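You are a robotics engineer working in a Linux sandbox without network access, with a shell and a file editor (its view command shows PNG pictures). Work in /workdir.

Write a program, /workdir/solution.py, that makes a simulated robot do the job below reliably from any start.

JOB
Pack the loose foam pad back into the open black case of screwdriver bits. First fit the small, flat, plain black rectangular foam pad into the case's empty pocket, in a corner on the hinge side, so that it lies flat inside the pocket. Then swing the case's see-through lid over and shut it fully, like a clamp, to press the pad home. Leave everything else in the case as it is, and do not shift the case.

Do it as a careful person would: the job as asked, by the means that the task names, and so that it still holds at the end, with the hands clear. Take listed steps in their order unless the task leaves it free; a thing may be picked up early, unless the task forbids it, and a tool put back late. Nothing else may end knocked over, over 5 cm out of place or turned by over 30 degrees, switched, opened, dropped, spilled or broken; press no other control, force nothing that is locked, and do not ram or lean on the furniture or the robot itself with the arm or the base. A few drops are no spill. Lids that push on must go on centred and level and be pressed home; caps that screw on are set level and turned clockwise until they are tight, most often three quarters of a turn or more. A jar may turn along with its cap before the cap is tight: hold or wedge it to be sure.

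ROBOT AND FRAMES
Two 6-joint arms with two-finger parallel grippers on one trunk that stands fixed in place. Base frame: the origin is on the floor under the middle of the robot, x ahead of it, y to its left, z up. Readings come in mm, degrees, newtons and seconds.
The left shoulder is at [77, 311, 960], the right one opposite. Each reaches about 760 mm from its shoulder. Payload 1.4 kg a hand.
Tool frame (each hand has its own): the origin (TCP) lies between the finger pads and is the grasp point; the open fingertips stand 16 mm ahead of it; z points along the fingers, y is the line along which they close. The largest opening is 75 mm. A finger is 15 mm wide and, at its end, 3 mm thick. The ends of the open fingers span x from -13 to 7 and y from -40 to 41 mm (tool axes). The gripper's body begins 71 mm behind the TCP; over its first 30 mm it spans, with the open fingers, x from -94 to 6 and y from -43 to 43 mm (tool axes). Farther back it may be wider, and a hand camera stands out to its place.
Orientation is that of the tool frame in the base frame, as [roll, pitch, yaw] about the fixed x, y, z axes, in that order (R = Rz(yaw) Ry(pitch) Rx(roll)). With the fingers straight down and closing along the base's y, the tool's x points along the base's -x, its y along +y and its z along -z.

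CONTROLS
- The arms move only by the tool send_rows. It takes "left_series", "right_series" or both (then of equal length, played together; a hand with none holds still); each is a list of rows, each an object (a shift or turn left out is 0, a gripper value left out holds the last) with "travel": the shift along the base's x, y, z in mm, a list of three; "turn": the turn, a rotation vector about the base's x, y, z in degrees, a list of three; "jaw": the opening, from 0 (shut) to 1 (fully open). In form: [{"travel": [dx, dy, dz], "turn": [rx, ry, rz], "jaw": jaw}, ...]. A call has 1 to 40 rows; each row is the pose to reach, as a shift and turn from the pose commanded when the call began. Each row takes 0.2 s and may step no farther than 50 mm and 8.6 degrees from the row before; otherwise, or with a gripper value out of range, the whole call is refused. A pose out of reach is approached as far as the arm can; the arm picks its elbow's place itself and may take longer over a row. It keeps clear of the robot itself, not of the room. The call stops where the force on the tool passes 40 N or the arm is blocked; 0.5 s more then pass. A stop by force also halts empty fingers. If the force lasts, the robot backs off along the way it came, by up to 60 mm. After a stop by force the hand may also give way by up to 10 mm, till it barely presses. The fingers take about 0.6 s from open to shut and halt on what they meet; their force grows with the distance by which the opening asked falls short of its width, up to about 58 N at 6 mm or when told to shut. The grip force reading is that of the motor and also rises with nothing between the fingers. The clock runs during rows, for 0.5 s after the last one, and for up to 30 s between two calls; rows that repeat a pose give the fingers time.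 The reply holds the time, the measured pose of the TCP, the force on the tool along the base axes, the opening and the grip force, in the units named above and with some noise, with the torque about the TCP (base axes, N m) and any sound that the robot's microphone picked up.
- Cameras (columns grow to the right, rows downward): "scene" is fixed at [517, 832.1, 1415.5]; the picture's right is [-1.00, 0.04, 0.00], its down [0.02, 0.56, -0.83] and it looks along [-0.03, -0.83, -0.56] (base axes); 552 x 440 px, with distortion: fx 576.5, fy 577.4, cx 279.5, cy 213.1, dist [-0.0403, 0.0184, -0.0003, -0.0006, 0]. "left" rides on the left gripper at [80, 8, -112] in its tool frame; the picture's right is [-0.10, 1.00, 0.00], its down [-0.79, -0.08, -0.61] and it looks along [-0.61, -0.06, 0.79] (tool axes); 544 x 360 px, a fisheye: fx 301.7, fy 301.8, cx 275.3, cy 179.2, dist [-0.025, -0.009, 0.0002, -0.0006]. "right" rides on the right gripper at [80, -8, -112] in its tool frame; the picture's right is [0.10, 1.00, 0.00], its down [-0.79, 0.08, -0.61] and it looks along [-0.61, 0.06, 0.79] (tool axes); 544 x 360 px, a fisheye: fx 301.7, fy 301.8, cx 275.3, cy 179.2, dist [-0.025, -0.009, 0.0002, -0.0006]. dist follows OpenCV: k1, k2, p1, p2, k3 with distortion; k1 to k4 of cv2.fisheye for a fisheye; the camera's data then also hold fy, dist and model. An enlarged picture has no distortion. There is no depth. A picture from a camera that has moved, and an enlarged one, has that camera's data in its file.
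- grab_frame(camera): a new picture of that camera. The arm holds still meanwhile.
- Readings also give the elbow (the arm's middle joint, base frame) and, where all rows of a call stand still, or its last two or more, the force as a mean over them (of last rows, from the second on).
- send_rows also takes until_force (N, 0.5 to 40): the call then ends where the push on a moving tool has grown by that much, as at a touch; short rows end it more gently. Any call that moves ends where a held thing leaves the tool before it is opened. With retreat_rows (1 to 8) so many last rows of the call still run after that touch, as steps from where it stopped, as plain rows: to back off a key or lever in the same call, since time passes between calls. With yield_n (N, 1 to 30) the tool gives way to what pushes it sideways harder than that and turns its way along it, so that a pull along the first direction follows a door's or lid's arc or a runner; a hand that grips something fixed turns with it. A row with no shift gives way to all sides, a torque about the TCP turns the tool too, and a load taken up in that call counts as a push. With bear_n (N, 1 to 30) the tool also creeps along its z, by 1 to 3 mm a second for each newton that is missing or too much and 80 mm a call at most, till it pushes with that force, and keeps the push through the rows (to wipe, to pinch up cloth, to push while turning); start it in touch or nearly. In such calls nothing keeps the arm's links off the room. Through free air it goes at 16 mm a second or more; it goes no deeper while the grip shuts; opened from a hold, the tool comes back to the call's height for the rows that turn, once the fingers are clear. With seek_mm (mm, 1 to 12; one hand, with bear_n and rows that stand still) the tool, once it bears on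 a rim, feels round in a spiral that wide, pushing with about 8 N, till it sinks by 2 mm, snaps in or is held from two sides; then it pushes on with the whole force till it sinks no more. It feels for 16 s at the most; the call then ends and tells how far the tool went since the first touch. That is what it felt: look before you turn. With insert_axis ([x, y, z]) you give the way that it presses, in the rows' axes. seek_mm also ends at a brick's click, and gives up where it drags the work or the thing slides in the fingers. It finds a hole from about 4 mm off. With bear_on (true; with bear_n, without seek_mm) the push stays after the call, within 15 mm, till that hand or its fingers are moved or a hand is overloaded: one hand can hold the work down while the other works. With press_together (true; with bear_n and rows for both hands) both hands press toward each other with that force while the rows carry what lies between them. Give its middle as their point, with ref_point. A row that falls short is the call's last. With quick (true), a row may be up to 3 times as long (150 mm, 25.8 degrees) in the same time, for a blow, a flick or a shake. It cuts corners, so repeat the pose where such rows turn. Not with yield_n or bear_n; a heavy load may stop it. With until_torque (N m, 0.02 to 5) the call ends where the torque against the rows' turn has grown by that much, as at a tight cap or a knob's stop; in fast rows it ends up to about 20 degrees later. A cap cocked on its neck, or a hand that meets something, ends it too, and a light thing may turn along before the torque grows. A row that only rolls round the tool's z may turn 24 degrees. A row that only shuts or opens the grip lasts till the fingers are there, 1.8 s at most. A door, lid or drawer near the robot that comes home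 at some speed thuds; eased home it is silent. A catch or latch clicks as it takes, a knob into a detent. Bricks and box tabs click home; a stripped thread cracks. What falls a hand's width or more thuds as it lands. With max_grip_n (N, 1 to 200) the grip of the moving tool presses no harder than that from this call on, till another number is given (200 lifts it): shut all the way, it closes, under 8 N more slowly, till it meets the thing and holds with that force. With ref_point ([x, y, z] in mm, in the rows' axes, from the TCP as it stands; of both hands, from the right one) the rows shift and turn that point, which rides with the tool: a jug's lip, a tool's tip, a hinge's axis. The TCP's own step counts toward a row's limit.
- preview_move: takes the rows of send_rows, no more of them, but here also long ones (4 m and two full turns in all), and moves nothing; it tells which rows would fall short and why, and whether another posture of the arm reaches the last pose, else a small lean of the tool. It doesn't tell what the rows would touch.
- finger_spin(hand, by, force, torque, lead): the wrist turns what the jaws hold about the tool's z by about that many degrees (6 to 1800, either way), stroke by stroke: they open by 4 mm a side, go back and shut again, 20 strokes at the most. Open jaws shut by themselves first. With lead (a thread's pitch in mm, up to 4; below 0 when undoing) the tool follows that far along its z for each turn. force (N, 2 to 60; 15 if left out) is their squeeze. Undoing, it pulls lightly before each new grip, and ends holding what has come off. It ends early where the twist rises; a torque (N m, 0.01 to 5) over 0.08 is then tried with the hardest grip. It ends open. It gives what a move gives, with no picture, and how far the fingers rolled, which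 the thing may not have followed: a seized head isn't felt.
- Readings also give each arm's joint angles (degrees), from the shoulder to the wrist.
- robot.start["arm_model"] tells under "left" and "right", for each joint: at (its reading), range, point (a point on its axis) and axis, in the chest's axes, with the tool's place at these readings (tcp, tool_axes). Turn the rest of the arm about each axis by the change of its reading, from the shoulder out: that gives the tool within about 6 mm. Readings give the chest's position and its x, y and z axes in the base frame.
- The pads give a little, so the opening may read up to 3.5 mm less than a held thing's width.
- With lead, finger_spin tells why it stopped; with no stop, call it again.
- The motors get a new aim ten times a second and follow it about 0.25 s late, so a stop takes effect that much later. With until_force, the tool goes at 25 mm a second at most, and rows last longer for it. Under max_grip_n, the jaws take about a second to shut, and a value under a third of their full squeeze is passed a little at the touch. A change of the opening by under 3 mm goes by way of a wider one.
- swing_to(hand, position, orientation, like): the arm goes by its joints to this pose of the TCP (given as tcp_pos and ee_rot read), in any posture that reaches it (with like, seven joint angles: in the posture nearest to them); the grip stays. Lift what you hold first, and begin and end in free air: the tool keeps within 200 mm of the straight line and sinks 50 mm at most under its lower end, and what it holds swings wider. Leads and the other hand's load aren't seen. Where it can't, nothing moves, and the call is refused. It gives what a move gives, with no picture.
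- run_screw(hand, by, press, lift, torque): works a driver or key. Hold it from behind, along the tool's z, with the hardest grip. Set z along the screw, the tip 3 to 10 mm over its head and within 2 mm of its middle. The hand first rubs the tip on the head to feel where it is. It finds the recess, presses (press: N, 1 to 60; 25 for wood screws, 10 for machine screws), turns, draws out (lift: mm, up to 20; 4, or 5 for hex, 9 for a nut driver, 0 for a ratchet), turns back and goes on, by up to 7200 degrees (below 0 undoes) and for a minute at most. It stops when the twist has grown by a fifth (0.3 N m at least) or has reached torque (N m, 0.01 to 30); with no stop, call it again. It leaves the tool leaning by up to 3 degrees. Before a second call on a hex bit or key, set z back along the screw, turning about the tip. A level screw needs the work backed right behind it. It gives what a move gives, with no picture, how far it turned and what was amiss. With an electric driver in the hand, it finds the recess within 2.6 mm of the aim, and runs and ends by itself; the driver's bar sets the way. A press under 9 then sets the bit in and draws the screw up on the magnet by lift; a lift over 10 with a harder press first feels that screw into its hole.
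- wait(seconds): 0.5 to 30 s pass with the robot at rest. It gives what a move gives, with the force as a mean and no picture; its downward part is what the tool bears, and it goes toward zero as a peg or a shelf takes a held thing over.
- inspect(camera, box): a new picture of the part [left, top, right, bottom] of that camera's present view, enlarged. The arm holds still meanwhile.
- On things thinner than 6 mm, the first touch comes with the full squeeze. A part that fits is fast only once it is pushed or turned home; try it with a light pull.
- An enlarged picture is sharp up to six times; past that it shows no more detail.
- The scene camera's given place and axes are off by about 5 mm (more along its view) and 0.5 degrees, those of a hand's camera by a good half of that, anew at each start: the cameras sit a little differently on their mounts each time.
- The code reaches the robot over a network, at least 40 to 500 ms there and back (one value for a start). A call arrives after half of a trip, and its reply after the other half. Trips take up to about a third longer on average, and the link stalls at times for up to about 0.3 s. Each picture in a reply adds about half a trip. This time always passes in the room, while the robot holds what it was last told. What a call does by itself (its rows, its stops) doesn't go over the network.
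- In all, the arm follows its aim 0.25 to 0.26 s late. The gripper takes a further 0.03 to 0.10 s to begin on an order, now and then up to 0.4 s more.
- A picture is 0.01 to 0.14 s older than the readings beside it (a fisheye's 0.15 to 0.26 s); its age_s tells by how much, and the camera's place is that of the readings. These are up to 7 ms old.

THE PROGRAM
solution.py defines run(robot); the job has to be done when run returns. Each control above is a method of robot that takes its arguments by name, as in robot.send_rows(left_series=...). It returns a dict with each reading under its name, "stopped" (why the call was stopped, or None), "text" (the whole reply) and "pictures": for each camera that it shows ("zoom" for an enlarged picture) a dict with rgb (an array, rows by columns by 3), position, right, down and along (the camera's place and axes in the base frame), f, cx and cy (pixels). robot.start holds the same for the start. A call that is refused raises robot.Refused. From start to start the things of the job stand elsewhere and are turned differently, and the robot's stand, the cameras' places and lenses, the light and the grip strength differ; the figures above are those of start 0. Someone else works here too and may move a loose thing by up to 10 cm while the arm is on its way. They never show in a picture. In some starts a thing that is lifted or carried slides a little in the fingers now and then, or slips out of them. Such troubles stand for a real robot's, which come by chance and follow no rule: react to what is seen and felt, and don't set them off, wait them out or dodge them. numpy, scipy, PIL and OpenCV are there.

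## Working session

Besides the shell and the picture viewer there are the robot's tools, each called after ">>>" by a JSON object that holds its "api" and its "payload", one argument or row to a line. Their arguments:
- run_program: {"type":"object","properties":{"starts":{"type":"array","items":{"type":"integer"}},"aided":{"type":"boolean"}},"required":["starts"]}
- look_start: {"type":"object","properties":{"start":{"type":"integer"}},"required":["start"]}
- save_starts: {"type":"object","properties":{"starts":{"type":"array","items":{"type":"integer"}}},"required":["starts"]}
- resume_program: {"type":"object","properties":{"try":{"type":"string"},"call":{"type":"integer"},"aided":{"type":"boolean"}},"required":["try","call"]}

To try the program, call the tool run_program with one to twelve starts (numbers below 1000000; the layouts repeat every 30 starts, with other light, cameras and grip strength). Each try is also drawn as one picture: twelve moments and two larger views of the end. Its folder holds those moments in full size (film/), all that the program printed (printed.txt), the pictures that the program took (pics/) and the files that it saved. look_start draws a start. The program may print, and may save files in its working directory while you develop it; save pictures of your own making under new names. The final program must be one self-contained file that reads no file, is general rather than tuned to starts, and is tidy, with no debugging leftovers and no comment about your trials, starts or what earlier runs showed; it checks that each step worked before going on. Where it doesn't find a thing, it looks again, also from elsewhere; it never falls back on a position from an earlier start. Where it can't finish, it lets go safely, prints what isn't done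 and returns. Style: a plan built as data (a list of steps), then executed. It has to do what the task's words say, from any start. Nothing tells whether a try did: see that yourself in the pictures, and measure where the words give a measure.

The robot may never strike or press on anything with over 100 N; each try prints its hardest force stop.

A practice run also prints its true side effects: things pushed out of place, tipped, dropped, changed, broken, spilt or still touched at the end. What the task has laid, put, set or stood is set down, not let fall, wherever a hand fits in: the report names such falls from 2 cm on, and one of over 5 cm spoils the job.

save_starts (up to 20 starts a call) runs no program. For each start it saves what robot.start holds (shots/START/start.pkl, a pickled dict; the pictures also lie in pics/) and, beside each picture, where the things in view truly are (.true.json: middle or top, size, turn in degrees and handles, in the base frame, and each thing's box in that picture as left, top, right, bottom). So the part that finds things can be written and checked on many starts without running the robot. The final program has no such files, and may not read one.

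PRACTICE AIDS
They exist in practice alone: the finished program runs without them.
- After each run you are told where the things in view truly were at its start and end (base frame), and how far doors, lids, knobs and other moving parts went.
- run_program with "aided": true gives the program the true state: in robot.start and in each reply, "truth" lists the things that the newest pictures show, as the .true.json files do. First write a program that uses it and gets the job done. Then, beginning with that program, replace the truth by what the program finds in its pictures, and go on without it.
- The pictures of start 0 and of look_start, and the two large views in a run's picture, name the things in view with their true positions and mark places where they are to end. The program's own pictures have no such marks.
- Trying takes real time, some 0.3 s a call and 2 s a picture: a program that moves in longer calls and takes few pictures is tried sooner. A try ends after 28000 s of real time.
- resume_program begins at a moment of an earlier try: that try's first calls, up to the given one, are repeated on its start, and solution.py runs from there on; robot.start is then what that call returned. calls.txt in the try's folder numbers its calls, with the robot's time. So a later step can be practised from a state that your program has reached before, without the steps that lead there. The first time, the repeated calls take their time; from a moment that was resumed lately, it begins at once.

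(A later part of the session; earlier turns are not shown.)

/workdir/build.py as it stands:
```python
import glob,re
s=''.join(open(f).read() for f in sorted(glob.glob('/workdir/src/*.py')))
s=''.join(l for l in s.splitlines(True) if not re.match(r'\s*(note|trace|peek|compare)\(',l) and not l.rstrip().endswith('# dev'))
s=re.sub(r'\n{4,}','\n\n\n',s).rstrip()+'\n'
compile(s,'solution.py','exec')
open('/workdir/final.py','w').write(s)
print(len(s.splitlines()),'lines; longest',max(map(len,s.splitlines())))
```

>>> {"api": "run_program", "payload": {
  "starts": [33,39,41,44,50,57,63,78,46,25],
  "aided": true
}}

```text
start 33: the program ran to its end; ended at 393 s after 248 calls; force stops 0; side effects: none; picture: runs/046_start33/film.png
truly, at the start (base frame, mm): foam pad middle [485.0, 139.0, 724.0], turned 109.0 degrees; bit case pocket top [492.0, -90.0, 723.0], turned -90.0 degrees; bit case lid middle [557.0, -150.0, 778.0], turned to 123.8 degrees (shut 0.0, open 180.0); blue brush middle [320.0, 513.0, 723.0], turned -82.0 degrees; plastic spudger middle [360.0, 510.0, 722.0], turned -94.0 degrees; small opening pick middle [440.0, -89.0, 733.0], turned -90.0 degrees; bit magnetiser middle [447.0, -90.0, 727.0], turned -90.0 degrees; alcohol pad middle [440.0, 500.0, 734.0], turned -90.0 degrees; bit case middle [471.0, -160.0, 731.0], turned -90.0 degrees; power adapter middle [575.0, -150.0, 749.0], turned 0.0 degrees; microfibre cloth middle [374.0, 698.0, 721.0]
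truly, at the end (base frame, mm): foam pad middle [492.0, -89.0, 727.0], turned 91.0 degrees; bit case pocket top [493.0, -89.0, 723.0], turned -90.0 degrees; bit case lid middle [469.0, -149.0, 753.0], turned to -0.0 degrees (shut 0.0, open 180.0); blue brush middle [320.0, 513.0, 723.0], turned -82.0 degrees; plastic spudger middle [360.0, 510.0, 722.0], turned -94.0 degrees; alcohol pad middle [440.0, 500.0, 734.0], turned -90.0 degrees; flat bit middle [433.0, -219.0, 737.0], turned -90.0 degrees; flat bit middle [433.0, -211.0, 737.0], turned -90.0 degrees; flat bit middle [445.0, -219.0, 737.0], turned -90.0 degrees; square bit middle [433.0, -203.0, 737.0], turned -90.0 degrees; flat bit middle [445.0, -211.0, 737.0], turned -90.0 degrees; flat bit middle [458.0, -219.0, 737.0], turned -90.0 degrees; square bit middle [433.0, -195.0, 737.0], turned -90.0 degrees; square bit middle [445.0, -203.0, 737.0], turned -90.0 degrees; flat bit middle [458.0, -211.0, 737.0], turned -90.0 degrees; flat bit middle [470.0, -219.0, 737.0], turned -90.0 degrees
truly, parts that move: bit case lid turns from 0 (shut) to 180 (open) degrees: 123.8 at the start, -0 to 123.8 on the way, -0 at the end
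drop at [6, 0, 0]
dropped (array([ 5.,  0., 17.]), 86.0, 31)
lower the pad into the pocket: dropped on purpose
bring the pad to the case: the pad has slipped out
find the pad: no camera shows the pad
find the pad: the pad had fallen on the case and is back on the table

start 39: the program ran to its end; ended at 270 s after 179 calls; force stops 0; side effects: none; picture: runs/046_start39/film.png
truly, at the start (base frame, mm): foam pad middle [468.0, 124.0, 724.0], turned -86.0 degrees; bit case pocket top [542.0, -90.0, 723.0], turned -90.0 degrees; bit case lid middle [607.0, -150.0, 778.0], turned to 123.8 degrees (shut 0.0, open 180.0); small opening pick middle [490.0, -89.0, 733.0], turned -90.0 degrees; bit case middle [521.0, -160.0, 731.0], turned -90.0 degrees; bit magnetiser middle [497.0, -90.0, 727.0], turned -90.0 degrees; power adapter middle [625.0, -150.0, 749.0], turned 0.0 degrees
truly, at the end (base frame, mm): foam pad middle [544.0, -89.0, 727.0], turned -90.0 degrees; bit case pocket top [542.0, -90.0, 723.0], turned -90.0 degrees; bit case lid middle [519.0, -150.0, 753.0], turned to -0.0 degrees (shut 0.0, open 180.0); blue brush middle [370.0, 513.0, 723.0], turned -82.0 degrees; plastic spudger middle [410.0, 510.0, 722.0], turned -94.0 degrees; alcohol pad middle [490.0, 500.0, 734.0], turned -90.0 degrees; flat bit middle [483.0, -221.0, 737.0], turned -90.0 degrees; flat bit middle [483.0, -213.0, 737.0], turned -90.0 degrees; flat bit middle [495.0, -221.0, 737.0], turned -90.0 degrees; square bit middle [483.0, -205.0, 737.0], turned -90.0 degrees; flat bit middle [495.0, -213.0, 737.0], turned -90.0 degrees; square bit middle [483.0, -197.0, 737.0], turned -90.0 degrees; flat bit middle [507.0, -221.0, 737.0], turned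 -90.0 degrees; square bit middle [495.0, -205.0, 737.0], turned -90.0 degrees; square bit middle [483.0, -189.0, 737.0], turned -90.0 degrees; flat bit middle [507.0, -213.0, 737.0], turned -90.0 degrees
truly, parts that move: bit case lid turns from 0 (shut) to 180 (open) degrees: 123.8 at the start, -0 to 123.8 on the way, -0 at the end
drop at [0, 7, 0]
dropped (array([ 2.,  6., 26.]), -90.0, 0)
lower the pad into the pocket: dropped on purpose
bring the pad to the case: the pad has slipped out
find the pad: no camera shows the pad

start 41: the program ran to its end; ended at 371 s after 215 calls; force stops 0; side effects: none; picture: runs/046_start41/film.png
truly, at the start (base frame, mm): foam pad middle [459.0, 183.0, 724.0], turned -20.0 degrees; bit case pocket top [542.0, -40.0, 723.0], turned -90.0 degrees; bit case lid middle [607.0, -100.0, 778.0], turned to 123.8 degrees (shut 0.0, open 180.0); blue brush middle [370.0, 563.0, 723.0], turned -82.0 degrees; plastic spudger middle [410.0, 560.0, 722.0], turned -94.0 degrees; alcohol pad middle [490.0, 550.0, 734.0], turned -90.0 degrees; bit case middle [521.0, -110.0, 731.0], turned -90.0 degrees; small opening pick middle [490.0, -39.0, 733.0], turned -90.0 degrees; bit magnetiser middle [497.0, -40.0, 727.0], turned -90.0 degrees; power adapter middle [625.0, -100.0, 749.0], turned 0.0 degrees; microfibre cloth middle [424.0, 748.0, 721.0]
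truly, at the end (base frame, mm): foam pad middle [544.0, -39.0, 727.0], turned -90.0 degrees; bit case pocket top [543.0, -40.0, 723.0], turned -90.0 degrees; bit case lid middle [519.0, -100.0, 753.0], turned to -0.0 degrees (shut 0.0, open 180.0); blue brush middle [370.0, 563.0, 723.0], turned -82.0 degrees; plastic spudger middle [410.0, 560.0, 722.0], turned -94.0 degrees; alcohol pad middle [490.0, 550.0, 734.0], turned -90.0 degrees; flat bit middle [483.0, -171.0, 737.0], turned -90.0 degrees; flat bit middle [483.0, -163.0, 737.0], turned -90.0 degrees; flat bit middle [495.0, -171.0, 737.0], turned -90.0 degrees; square bit middle [483.0, -155.0, 737.0], turned -90.0 degrees; flat bit middle [495.0, -163.0, 737.0], turned -90.0 degrees; flat bit middle [507.0, -171.0, 737.0], turned -90.0 degrees; square bit middle [483.0, -147.0, 737.0], turned -90.0 degrees; square bit middle [495.0, -155.0, 737.0], turned -90.0 degrees; flat bit middle [507.0, -163.0, 737.0], turned -90.0 degrees; flat bit middle [520.0, -171.0, 737.0], turned -90.0 degrees
truly, parts that move: bit case lid turns from 0 (shut) to 180 (open) degrees: 123.8 at the start, -0 to 123.8 on the way, -0 at the end
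drop at [-3, 19, 0]
dropped (array([-2., 17., 26.]), -91.0, 4)
lower the pad into the pocket: dropped on purpose
bring the pad to the case: the pad has slipped out
find the pad: no camera shows the pad

start 44: the program ran to its end; ended at 611 s after 323 calls; force stops 0; side effects: none; picture: runs/046_start44/film.png
truly, at the start (base frame, mm): foam pad middle [394.0, 152.0, 724.0], turned 153.0 degrees; bit case pocket top [492.0, -40.0, 723.0], turned -90.0 degrees; bit case lid middle [557.0, -100.0, 778.0], turned to 123.8 degrees (shut 0.0, open 180.0); small opening pick middle [440.0, -39.0, 733.0], turned -90.0 degrees; bit magnetiser middle [447.0, -40.0, 727.0], turned -90.0 degrees; bit case middle [471.0, -110.0, 731.0], turned -90.0 degrees; power adapter middle [575.0, -100.0, 749.0], turned 0.0 degrees
truly, at the end (base frame, mm): foam pad middle [491.0, -41.0, 727.0], turned 90.0 degrees; bit case pocket top [492.0, -40.0, 723.0], turned -90.0 degrees; bit case lid middle [469.0, -100.0, 753.0], turned to -0.0 degrees (shut 0.0, open 180.0); blue brush middle [320.0, 563.0, 723.0], turned -82.0 degrees; plastic spudger middle [360.0, 560.0, 722.0], turned -94.0 degrees; alcohol pad middle [440.0, 550.0, 734.0], turned -90.0 degrees; flat bit middle [433.0, -170.0, 737.0], turned -90.0 degrees; flat bit middle [445.0, -170.0, 737.0], turned -90.0 degrees; flat bit middle [433.0, -162.0, 737.0], turned -90.0 degrees; flat bit middle [445.0, -162.0, 737.0], turned -90.0 degrees; flat bit middle [457.0, -170.0, 737.0], turned -90.0 degrees; square bit middle [433.0, -154.0, 737.0], turned -90.0 degrees; flat bit middle [457.0, -162.0, 737.0], turned -90.0 degrees; square bit middle [445.0, -154.0, 737.0], turned -90.0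 degrees; flat bit middle [470.0, -170.0, 737.0], turned -90.0 degrees; square bit middle [433.0, -146.0, 737.0], turned -90.0 degrees
truly, parts that move: bit case lid turns from 0 (shut) to 180 (open) degrees: 123.8 at the start, -0 to 123.8 on the way, -0 at the end
drop at [-6, -2, 0]
dropped (array([-6., -2., 25.]), 90.0, 0)
lower the pad into the pocket: dropped on purpose
bring the pad to the case: the pad has slipped out
find the pad: no camera shows the pad
find the pad: the pad had fallen on the case and is back on the table
bring the pad to the case: the right arm was stopped (stopped in row 2 (right hand): the held thing left the tool; the commanded pose is now the measured one)
find room to grip the pad: neither hand can grip the pad where it lies
feel that the pad lies flat: the pad is not in the pocket

start 50: the program ran to its end; ended at 600 s after 285 calls; force stops 0; side effects: none; picture: runs/046_start50/film.png
truly, at the start (base frame, mm): foam pad middle [544.0, 147.0, 724.0], turned -46.0 degrees; bit case pocket top [542.0, -90.0, 723.0], turned -90.0 degrees; bit case lid middle [607.0, -150.0, 778.0], turned to 123.8 degrees (shut 0.0, open 180.0); bit case middle [521.0, -160.0, 731.0], turned -90.0 degrees; blue brush middle [370.0, 513.0, 723.0], turned -82.0 degrees; small opening pick middle [490.0, -89.0, 733.0], turned -90.0 degrees; bit magnetiser middle [497.0, -90.0, 727.0], turned -90.0 degrees; plastic spudger middle [410.0, 510.0, 722.0], turned -94.0 degrees; power adapter middle [625.0, -150.0, 749.0], turned 0.0 degrees; alcohol pad middle [490.0, 500.0, 734.0], turned -90.0 degrees; microfibre cloth middle [424.0, 698.0, 721.0]
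truly, at the end (base frame, mm): foam pad middle [541.0, -92.0, 727.0], turned -90.0 degrees; bit case pocket top [542.0, -91.0, 723.0], turned -90.0 degrees; bit case lid middle [518.0, -151.0, 753.0], turned to -0.0 degrees (shut 0.0, open 180.0); blue brush middle [370.0, 513.0, 723.0], turned -82.0 degrees; plastic spudger middle [410.0, 510.0, 722.0], turned -94.0 degrees; alcohol pad middle [490.0, 500.0, 734.0], turned -90.0 degrees; flat bit middle [483.0, -221.0, 737.0], turned -90.0 degrees; flat bit middle [483.0, -213.0, 737.0], turned -90.0 degrees; flat bit middle [495.0, -221.0, 737.0], turned -90.0 degrees; square bit middle [483.0, -205.0, 737.0], turned -90.0 degrees; flat bit middle [495.0, -213.0, 737.0], turned -90.0 degrees; square bit middle [483.0, -197.0, 737.0], turned -90.0 degrees; flat bit middle [507.0, -221.0, 737.0], turned -90.0 degrees; square bit middle [495.0, -205.0, 737.0], turned -90.0 degrees; square bit middle [483.0, -189.0, 737.0], turned -90.0 degrees; flat bit middle [507.0, -213.0, 737.0], turned -90.0 degrees
truly, parts that move: bit case lid turns from 0 (shut) to 180 (open) degrees: 123.8 at the start, -0 to 124.3 on the way, -0 at the end; near controller right stick turns from -22 (shut) to 22 (open) degrees: -0 at the start, -0 to -0 on the way, -0 at the end; near controller left stick turns from -22 (shut) to 22 (open) degrees: -0 at the start, -0 to -0 on the way, -0 at the end
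drop at [-2, 15, 0]
bring the pad to the case: the pad needs another grip
dropped (array([-3., 14., 26.]), -91.0, 3)
lower the pad into the pocket: dropped on purpose
bring the pad to the case: the pad has slipped out
find the pad: no camera shows the pad
find the pad: the pad had fallen on the case and is back on the table

start 57: the program ran to its end; ended at 293 s after 182 calls; force stops 0; side effects: none; picture: runs/046_start57/film.png
truly, at the start (base frame, mm): foam pad middle [505.0, 161.0, 724.0], turned -118.0 degrees; bit case pocket top [542.0, -40.0, 723.0], turned -90.0 degrees; bit case lid middle [607.0, -100.0, 778.0], turned to 123.8 degrees (shut 0.0, open 180.0); blue brush middle [370.0, 563.0, 723.0], turned -82.0 degrees; plastic spudger middle [410.0, 560.0, 722.0], turned -94.0 degrees; alcohol pad middle [490.0, 550.0, 734.0], turned -90.0 degrees; bit case middle [521.0, -110.0, 731.0], turned -90.0 degrees; small opening pick middle [490.0, -39.0, 733.0], turned -90.0 degrees; bit magnetiser middle [497.0, -40.0, 727.0], turned -90.0 degrees; microfibre cloth middle [424.0, 748.0, 721.0]; power adapter middle [625.0, -100.0, 749.0], turned 0.0 degrees
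truly, at the end (base frame, mm): foam pad middle [543.0, -41.0, 727.0], turned -90.0 degrees; bit case pocket top [542.0, -40.0, 723.0], turned -90.0 degrees; bit case lid middle [519.0, -100.0, 753.0], turned to -0.0 degrees (shut 0.0, open 180.0); blue brush middle [370.0, 563.0, 723.0], turned -82.0 degrees; plastic spudger middle [410.0, 560.0, 722.0], turned -94.0 degrees; alcohol pad middle [490.0, 550.0, 734.0], turned -90.0 degrees; flat bit middle [483.0, -171.0, 737.0], turned -90.0 degrees; flat bit middle [483.0, -163.0, 737.0], turned -90.0 degrees; flat bit middle [495.0, -171.0, 737.0], turned -90.0 degrees; square bit middle [483.0, -155.0, 737.0], turned -90.0 degrees; flat bit middle [495.0, -163.0, 737.0], turned -90.0 degrees; flat bit middle [507.0, -171.0, 737.0], turned -90.0 degrees; square bit middle [483.0, -147.0, 737.0], turned -90.0 degrees; square bit middle [495.0, -155.0, 737.0], turned -90.0 degrees; flat bit middle [507.0, -163.0, 737.0], turned -90.0 degrees; flat bit middle [520.0, -171.0, 737.0], turned -90.0 degrees
truly, parts that move: bit case lid turns from 0 (shut) to 180 (open) degrees: 123.8 at the start, -0 to 123.8 on the way, -0 at the end
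drop at [0, -5, 0]
dropped (array([ 0., -3., 16.]), -90.0, 38)
lower the pad into the pocket: dropped on purpose
bring the pad to the case: the pad has slipped out
find the pad: no camera shows the pad

start 63: the program ran to its end; ended at 628 s after 331 calls; force stops 0; side effects: none; picture: runs/046_start63/film.png
truly, at the start (base frame, mm): foam pad middle [485.0, 139.0, 724.0], turned 109.0 degrees; bit case pocket top [492.0, -90.0, 723.0], turned -90.0 degrees; bit case lid middle [557.0, -150.0, 778.0], turned to 123.8 degrees (shut 0.0, open 180.0); bit case middle [471.0, -160.0, 731.0], turned -90.0 degrees; small opening pick middle [440.0, -89.0, 733.0], turned -90.0 degrees; bit magnetiser middle [447.0, -90.0, 727.0], turned -90.0 degrees; blue brush middle [320.0, 513.0, 723.0], turned -82.0 degrees; plastic spudger middle [360.0, 510.0, 722.0], turned -94.0 degrees; alcohol pad middle [440.0, 500.0, 734.0], turned -90.0 degrees; power adapter middle [575.0, -150.0, 749.0], turned 0.0 degrees; microfibre cloth middle [374.0, 698.0, 721.0]
truly, at the end (base frame, mm): foam pad middle [491.0, -92.0, 727.0], turned 89.0 degrees; bit case pocket top [492.0, -92.0, 723.0], turned -90.0 degrees; bit case lid middle [468.0, -152.0, 753.0], turned to -0.0 degrees (shut 0.0, open 180.0); blue brush middle [320.0, 513.0, 723.0], turned -82.0 degrees; plastic spudger middle [360.0, 510.0, 722.0], turned -94.0 degrees; alcohol pad middle [440.0, 500.0, 734.0], turned -90.0 degrees; flat bit middle [432.0, -222.0, 737.0], turned -90.0 degrees; flat bit middle [432.0, -214.0, 737.0], turned -90.0 degrees; flat bit middle [445.0, -222.0, 737.0], turned -90.0 degrees; square bit middle [432.0, -206.0, 737.0], turned -90.0 degrees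; flat bit middle [445.0, -214.0, 737.0], turned -90.0 degrees; flat bit middle [457.0, -222.0, 737.0], turned -90.0 degrees; square bit middle [432.0, -198.0, 737.0], turned -90.0 degrees; square bit middle [445.0, -206.0, 737.0], turned -90.0 degrees; flat bit middle [457.0, -214.0, 737.0], turned -90.0 degrees; flat bit middle [469.0, -222.0, 737.0], turned -90.0 degrees
truly, parts that move: bit case lid turns from 0 (shut) to 180 (open) degrees: 123.8 at the start, -0 to 124.5 on the way, -0 at the end
drop at [-5, 0, 0]
dropped (array([-4., -3., 25.]), 89.0, 0)
lower the pad into the pocket: dropped on purpose
bring the pad to the case: the pad has slipped out
find the pad: no camera shows the pad
feel that the pad lies flat: the pad lies askew in the pocket
feel that the pad lies flat: the pad had fallen on the case and is back on the table

start 78: the program ran to its end; ended at 470 s after 287 calls; force stops 0; side effects: none; picture: runs/046_start78/film.png
truly, at the start (base frame, mm): foam pad middle [494.0, 279.0, 724.0], turned -30.0 degrees; bit case pocket top [542.0, 10.0, 723.0], turned -90.0 degrees; bit case lid middle [607.0, -50.0, 778.0], turned to 123.8 degrees (shut 0.0, open 180.0); small opening pick middle [490.0, 11.0, 733.0], turned -90.0 degrees; bit case middle [521.0, -60.0, 731.0], turned -90.0 degrees; bit magnetiser middle [497.0, 10.0, 727.0], turned -90.0 degrees; blue brush middle [370.0, 613.0, 723.0], turned -82.0 degrees; plastic spudger middle [410.0, 610.0, 722.0], turned -94.0 degrees; power adapter middle [625.0, -50.0, 749.0], turned 0.0 degrees; alcohol pad middle [490.0, 600.0, 734.0], turned -90.0 degrees
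truly, at the end (base frame, mm): foam pad middle [541.0, 11.0, 727.0], turned -90.0 degrees; bit case pocket top [543.0, 11.0, 723.0], turned -90.0 degrees; bit case lid middle [519.0, -49.0, 753.0], turned to -0.0 degrees (shut 0.0, open 180.0); blue brush middle [370.0, 613.0, 723.0], turned -82.0 degrees; plastic spudger middle [410.0, 610.0, 722.0], turned -94.0 degrees; alcohol pad middle [490.0, 600.0, 734.0], turned -90.0 degrees; flat bit middle [483.0, -120.0, 737.0], turned -90.0 degrees; flat bit middle [483.0, -112.0, 737.0], turned -90.0 degrees; flat bit middle [495.0, -120.0, 737.0], turned -90.0 degrees; square bit middle [483.0, -104.0, 737.0], turned -90.0 degrees; flat bit middle [495.0, -112.0, 737.0], turned -90.0 degrees; flat bit middle [507.0, -120.0, 737.0], turned -90.0 degrees; square bit middle [495.0, -104.0, 737.0], turned -90.0 degrees; square bit middle [483.0, -96.0, 737.0], turned -90.0 degrees; flat bit middle [507.0, -112.0, 737.0], turned -90.0 degrees; flat bit middle [520.0, -120.0, 737.0], turned -90.0 degrees
truly, parts that move: bit case lid turns from 0 (shut) to 180 (open) degrees: 123.8 at the start, -0 to 123.9 on the way, -0 at the end
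drop at [-4, 0, 0]
dropped (array([-4.,  0., 17.]), -86.0, 30)
lower the pad into the pocket: dropped on purpose
bring the pad to the case: the pad has slipped out
find the pad: no camera shows the pad
find the pad: the pad had fallen on the case and is back on the table
find the pad: no camera shows the pad
find the pad: the pad had fallen on the case and is back on the table

start 46: the program ran to its end; ended at 351 s after 228 calls; force stops 0; side effects: none; picture: runs/046_start46/film.png
truly, at the start (base frame, mm): foam pad middle [557.0, 39.0, 724.0], turned 73.0 degrees; bit case pocket top [592.0, -90.0, 723.0], turned -90.0 degrees; bit case lid middle [657.0, -150.0, 778.0], turned to 123.8 degrees (shut 0.0, open 180.0); small opening pick middle [540.0, -89.0, 733.0], turned -90.0 degrees; bit magnetiser middle [547.0, -90.0, 727.0], turned -90.0 degrees; cross bit middle [533.0, -117.0, 737.0], turned -90.0 degrees; square bit middle [533.0, -189.0, 737.0], turned -90.0 degrees; hex bit middle [533.0, -181.0, 737.0], turned -90.0 degrees; square bit middle [533.0, -197.0, 737.0], turned -90.0 degrees; hex bit middle [533.0, -173.0, 737.0], turned -90.0 degrees; square bit middle [533.0, -205.0, 737.0], turned -90.0 degrees; hex bit middle [533.0, -165.0, 737.0], turned -90.0 degrees; star bit middle [533.0, -157.0, 737.0], turned -90.0 degrees; flat bit middle [533.0, -221.0, 737.0], turned -90.0 degrees; star bit middle [533.0, -149.0, 737.0], turned -90.0 degrees; cross bit middle [545.0, -125.0, 737.0], turned -90.0 degrees
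truly, at the end (base frame, mm): foam pad middle [594.0, -90.0, 727.0], turned 90.0 degrees; bit case pocket top [592.0, -90.0, 723.0], turned -90.0 degrees; bit case lid middle [569.0, -150.0, 753.0], turned to -0.0 degrees (shut 0.0, open 180.0); blue brush middle [420.0, 513.0, 723.0], turned -82.0 degrees; plastic spudger middle [460.0, 510.0, 722.0], turned -94.0 degrees; alcohol pad middle [540.0, 500.0, 734.0], turned -90.0 degrees; flat bit middle [533.0, -220.0, 737.0], turned -90.0 degrees; flat bit middle [533.0, -212.0, 737.0], turned -90.0 degrees; flat bit middle [545.0, -221.0, 737.0], turned -90.0 degrees; square bit middle [533.0, -204.0, 737.0], turned -90.0 degrees; flat bit middle [545.0, -213.0, 737.0], turned -90.0 degrees; square bit middle [533.0, -196.0, 737.0], turned -90.0 degrees; square bit middle [545.0, -205.0, 737.0], turned -90.0 degrees; flat bit middle [557.0, -221.0, 737.0], turned -90.0 degrees; square bit middle [533.0, -188.0, 737.0], turned -90.0 degrees; flat bit middle [557.0, -213.0, 737.0], turned -90.0 degrees
truly, parts that move: bit case lid turns from 0 (shut) to 180 (open) degrees: 123.8 at the start, -0 to 123.8 on the way, -0 at the end
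drop at [0, 11, 0]
bring the pad to the case: the pad needs another grip
dropped (array([ 1.,  5., 17.]), 90.0, 44)
lower the pad into the pocket: dropped on purpose
bring the pad to the case: the pad has slipped out
find the pad: no camera shows the pad

start 25: the program ran to its end; ended at 479 s after 259 calls; force stops 0; side effects: none; picture: runs/046_start25/film.png
truly, at the start (base frame, mm): foam pad middle [462.0, 135.0, 724.0], turned 91.0 degrees; bit case pocket top [492.0, -40.0, 723.0], turned -90.0 degrees; bit case lid middle [557.0, -100.0, 778.0], turned to 123.8 degrees (shut 0.0, open 180.0); square bit middle [433.0, -155.0, 737.0], turned -90.0 degrees; flat bit middle [433.0, -163.0, 737.0], turned -90.0 degrees; square bit middle [433.0, -139.0, 737.0], turned -90.0 degrees; flat bit middle [433.0, -171.0, 737.0], turned -90.0 degrees; square bit middle [445.0, -155.0, 737.0], turned -90.0 degrees; square bit middle [445.0, -147.0, 737.0], turned -90.0 degrees; flat bit middle [445.0, -163.0, 737.0], turned -90.0 degrees; flat bit middle [445.0, -171.0, 737.0], turned -90.0 degrees; hex bit middle [445.0, -131.0, 737.0], turned -90.0 degrees; hex bit middle [445.0, -123.0, 737.0], turned -90.0 degrees; cross bit middle [433.0, -83.0, 737.0], turned -90.0 degrees; star bit middle [445.0, -99.0, 737.0], turned -90.0 degrees; square bit middle [457.0, -155.0, 737.0], turned -90.0 degrees
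truly, at the end (base frame, mm): foam pad middle [494.0, -41.0, 727.0], turned 89.0 degrees; bit case pocket top [494.0, -41.0, 723.0], turned -90.0 degrees; bit case lid middle [469.0, -101.0, 753.0], turned to -0.0 degrees (shut 0.0, open 180.0); blue brush middle [320.0, 563.0, 723.0], turned -82.0 degrees; plastic spudger middle [360.0, 560.0, 722.0], turned -94.0 degrees; alcohol pad middle [440.0, 550.0, 734.0], turned -90.0 degrees; flat bit middle [433.0, -171.0, 737.0], turned -90.0 degrees; flat bit middle [446.0, -171.0, 737.0], turned -90.0 degrees; flat bit middle [433.0, -163.0, 737.0], turned -90.0 degrees; flat bit middle [458.0, -171.0, 737.0], turned -90.0 degrees; flat bit middle [446.0, -163.0, 737.0], turned -90.0 degrees; square bit middle [433.0, -155.0, 737.0], turned -90.0 degrees; flat bit middle [458.0, -163.0, 737.0], turned -90.0 degrees; square bit middle [446.0, -155.0, 737.0], turned -90.0 degrees; flat bit middle [470.0, -171.0, 737.0], turned -90.0 degrees; square bit middle [434.0, -147.0, 737.0], turned -90.0 degrees
truly, parts that move: bit case lid turns from 0 (shut) to 180 (open) degrees: 123.8 at the start, -0 to 123.9 on the way, -0 at the end
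drop at [-6, 5, 0]
dropped (array([-1., -2., 27.]), 36.0, 73)
lower the pad into the pocket: dropped on purpose
bring the pad to the case: the pad has slipped out
find the pad: no camera shows the pad
find the pad: the pad had fallen on the case and is back on the table
```

```bash
cd /workdir && python t50.py 46 all; python build.py; python unused.py; cp -r src bak/src_046; cp final.py solution.py; sed -n '/^def lower_pad/,/^def release_pad/p;/^def pinch/,/^def clear_rim/p' solution.py
```

```text
046_start25 right 26 before [ 0.99  0.69 26.92] after [-0.84 -1.16 20.47] true [1.0, -2.0, 19.5] 2.0 -> [1.0, -2.0, 2.5, 89.0, 0.0] [13.84, 14.04]
046_start33 right 20 before [ 2.86  0.3  27.57] after [-0.31 -1.39 17.77] true [-1.0, -1.0, 17.5] 1.0 -> [0.0, 1.0, 2.5, 91.0, 0.0] [13.21, 13.55]
046_start44 right 26 before [ 1.47  0.64 25.88] after [-0.42 -1.3  20.09] true [-1.0, -1.0, 19.5] 1.0 -> [-1.0, -1.0, 2.5, 90.0, 0.0] [13.84, 13.62]
046_start50 right 29 before [ 0.69  0.33 25.69] after [-0.63 -0.99 18.52] true [-2.0, -2.0, 18.5] 1.0 -> [-2.0, -2.0, 2.5, -90.0, 0.0] [13.09, 13.62]
046_start63 right 20 before [ 2.43  1.48 26.87] after [ 0.26  0.62 21.12] true [0.0, -2.0, 20.5] 1.0 -> [-1.0, -2.0, 2.5, 90.0, 0.0] [13.19, 13.22]
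046_start78 left 35 before [ 0.45 -0.53 26.48] after [-1.04  0.35 20.94] true [-1.0, 1.0, 20.5] 1.0 -> [-1.0, 1.0, 2.5, -90.0, 0.0] [13.31, 13.23]
right 5
 before [ 1.69  0.69 26.59] [0.83 0.43 0.7 ]
 after [-0.39 -0.84 19.59] [0.37 0.74 1.25] [-0.84 -1.39 17.77] [ 0.26  0.62 21.12]
 true [-0.6 -1.6 19.1  1.2] [1.02 0.49 1.02 0.4 ]
left 1
 before [ 0.45 -0.53 26.48] [0. 0. 0.]
 after [-1.04  0.35 20.94] [0. 0. 0.] [-1.04  0.35 20.94] [-1.04  0.35 20.94]
 true [-1.   1.  20.5  1. ] [0. 0. 0. 0.]
1408 lines; longest 108
unused top ['run']
UNDEFINED Arm {'stride'}
def lower_pad(job):
    """Lines the pad up over the pocket and lowers it till the fingertips are just over the rim."""
    arm = job.arm

    def offset(tool):
        return job.pad_in_case(tool).pos - POCKET_ENTRY

    def miss(tool):
        height = offset(tool)[2]
        landing = offset(tool) + height * job.case.rot.T @ arm.sinking()[0]
        return max(np.abs(landing).max() / 0.8, abs(height - LINE_UP_HEIGHT) / 2.5,
                   abs(job.pad_in_case(tool).heading) / 1.2)

    for place in ((-3, 62, CARRY_HEIGHT), (0, 0, CARRY_HEIGHT)):
        require(arm.move(job.carrying(*place), stride=8), "the hand was stopped on its way")
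        track_case(job)
    for play in (2.0, 2.3, 2.6, 3.0):
        for _ in range(6):
            arm.settle(job.carrying(*POCKET_ENTRY).shifted(-LINE_UP_HEIGHT * arm.sinking()[0]), miss)
            track_case(job)
            if miss(arm.pose) < 1.3:
                break
        for _ in range(2):
            arm.sink(job.pad_in_case(arm.pose).pos[2] + job.overhang - TIPS_LOWEST)
            track_case(job)
            x, y, z = offset(arm.pose)
            if z < 0.1 and max(abs(x), abs(y)) < play:
                return
        arm.sink(-LINE_UP_HEIGHT)
    raise Unfinished("the pad does not enter the pocket")


def release_pad(job):
def pinch(job, x, y, z):
    """Shuts the fingers over the pocket and lifts them; tells whether they hold the pad.

    From an off-centre start only the outer finger closes in, so that the case is not drawn along.
    """
    arm = job.arm
    job.go(job.tips_at(x, y, HOVER_HEIGHT), stride=12)
    arm.set_gap(PINCH_GAP + 2 * y)
    for height in (SHUT_Z, z):
        track_case(job, COVERED_SHARE)
        aim = job.tips_at(x, y, height)
        arm.settle(aim, lambda tool: np.abs(tool.pos - aim.pos).max(), tries=3)
    if y > 0:
        ys = np.linspace(y, 0, 6)[1:]
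        arm.follow([job.tips_at(x, middle, z) for middle in ys], PINCH_GAP + 2 * ys)
    arm.set_gap(0)
    arm.move(job.tips_at(x, 0, PINCHED_HEIGHT), stride=6)
    return arm.gap > PAD_HALF[2]


def lift_pad_out(job):
    """Lifts a pad that stands over the pocket's rim onto the table, and tips it over if it is on edge."""
    arm, (x, y) = job.arm, PINCHED_PLACE
    if any(pinch(job, *place) for place in PINCHES):
        z = RIM_Z if arm.gap < PAD_HALF[1] + PAD_HALF[2] else TIP_HEIGHT
        arm.move(job.tips_at(x, y, PINCHED_HEIGHT), job.tips_at(x, y, z), stride=8)
        arm.set_gap(RELEASE_GAP)
        arm.move(job.tips_at(x, y, RIM_Z), job.tips_at(x, y + TIP_OVER, RIM_Z), stride=5)
        raise Unfinished("the pad had fallen on the case and is back on the table")


def clear_rim(job):
```

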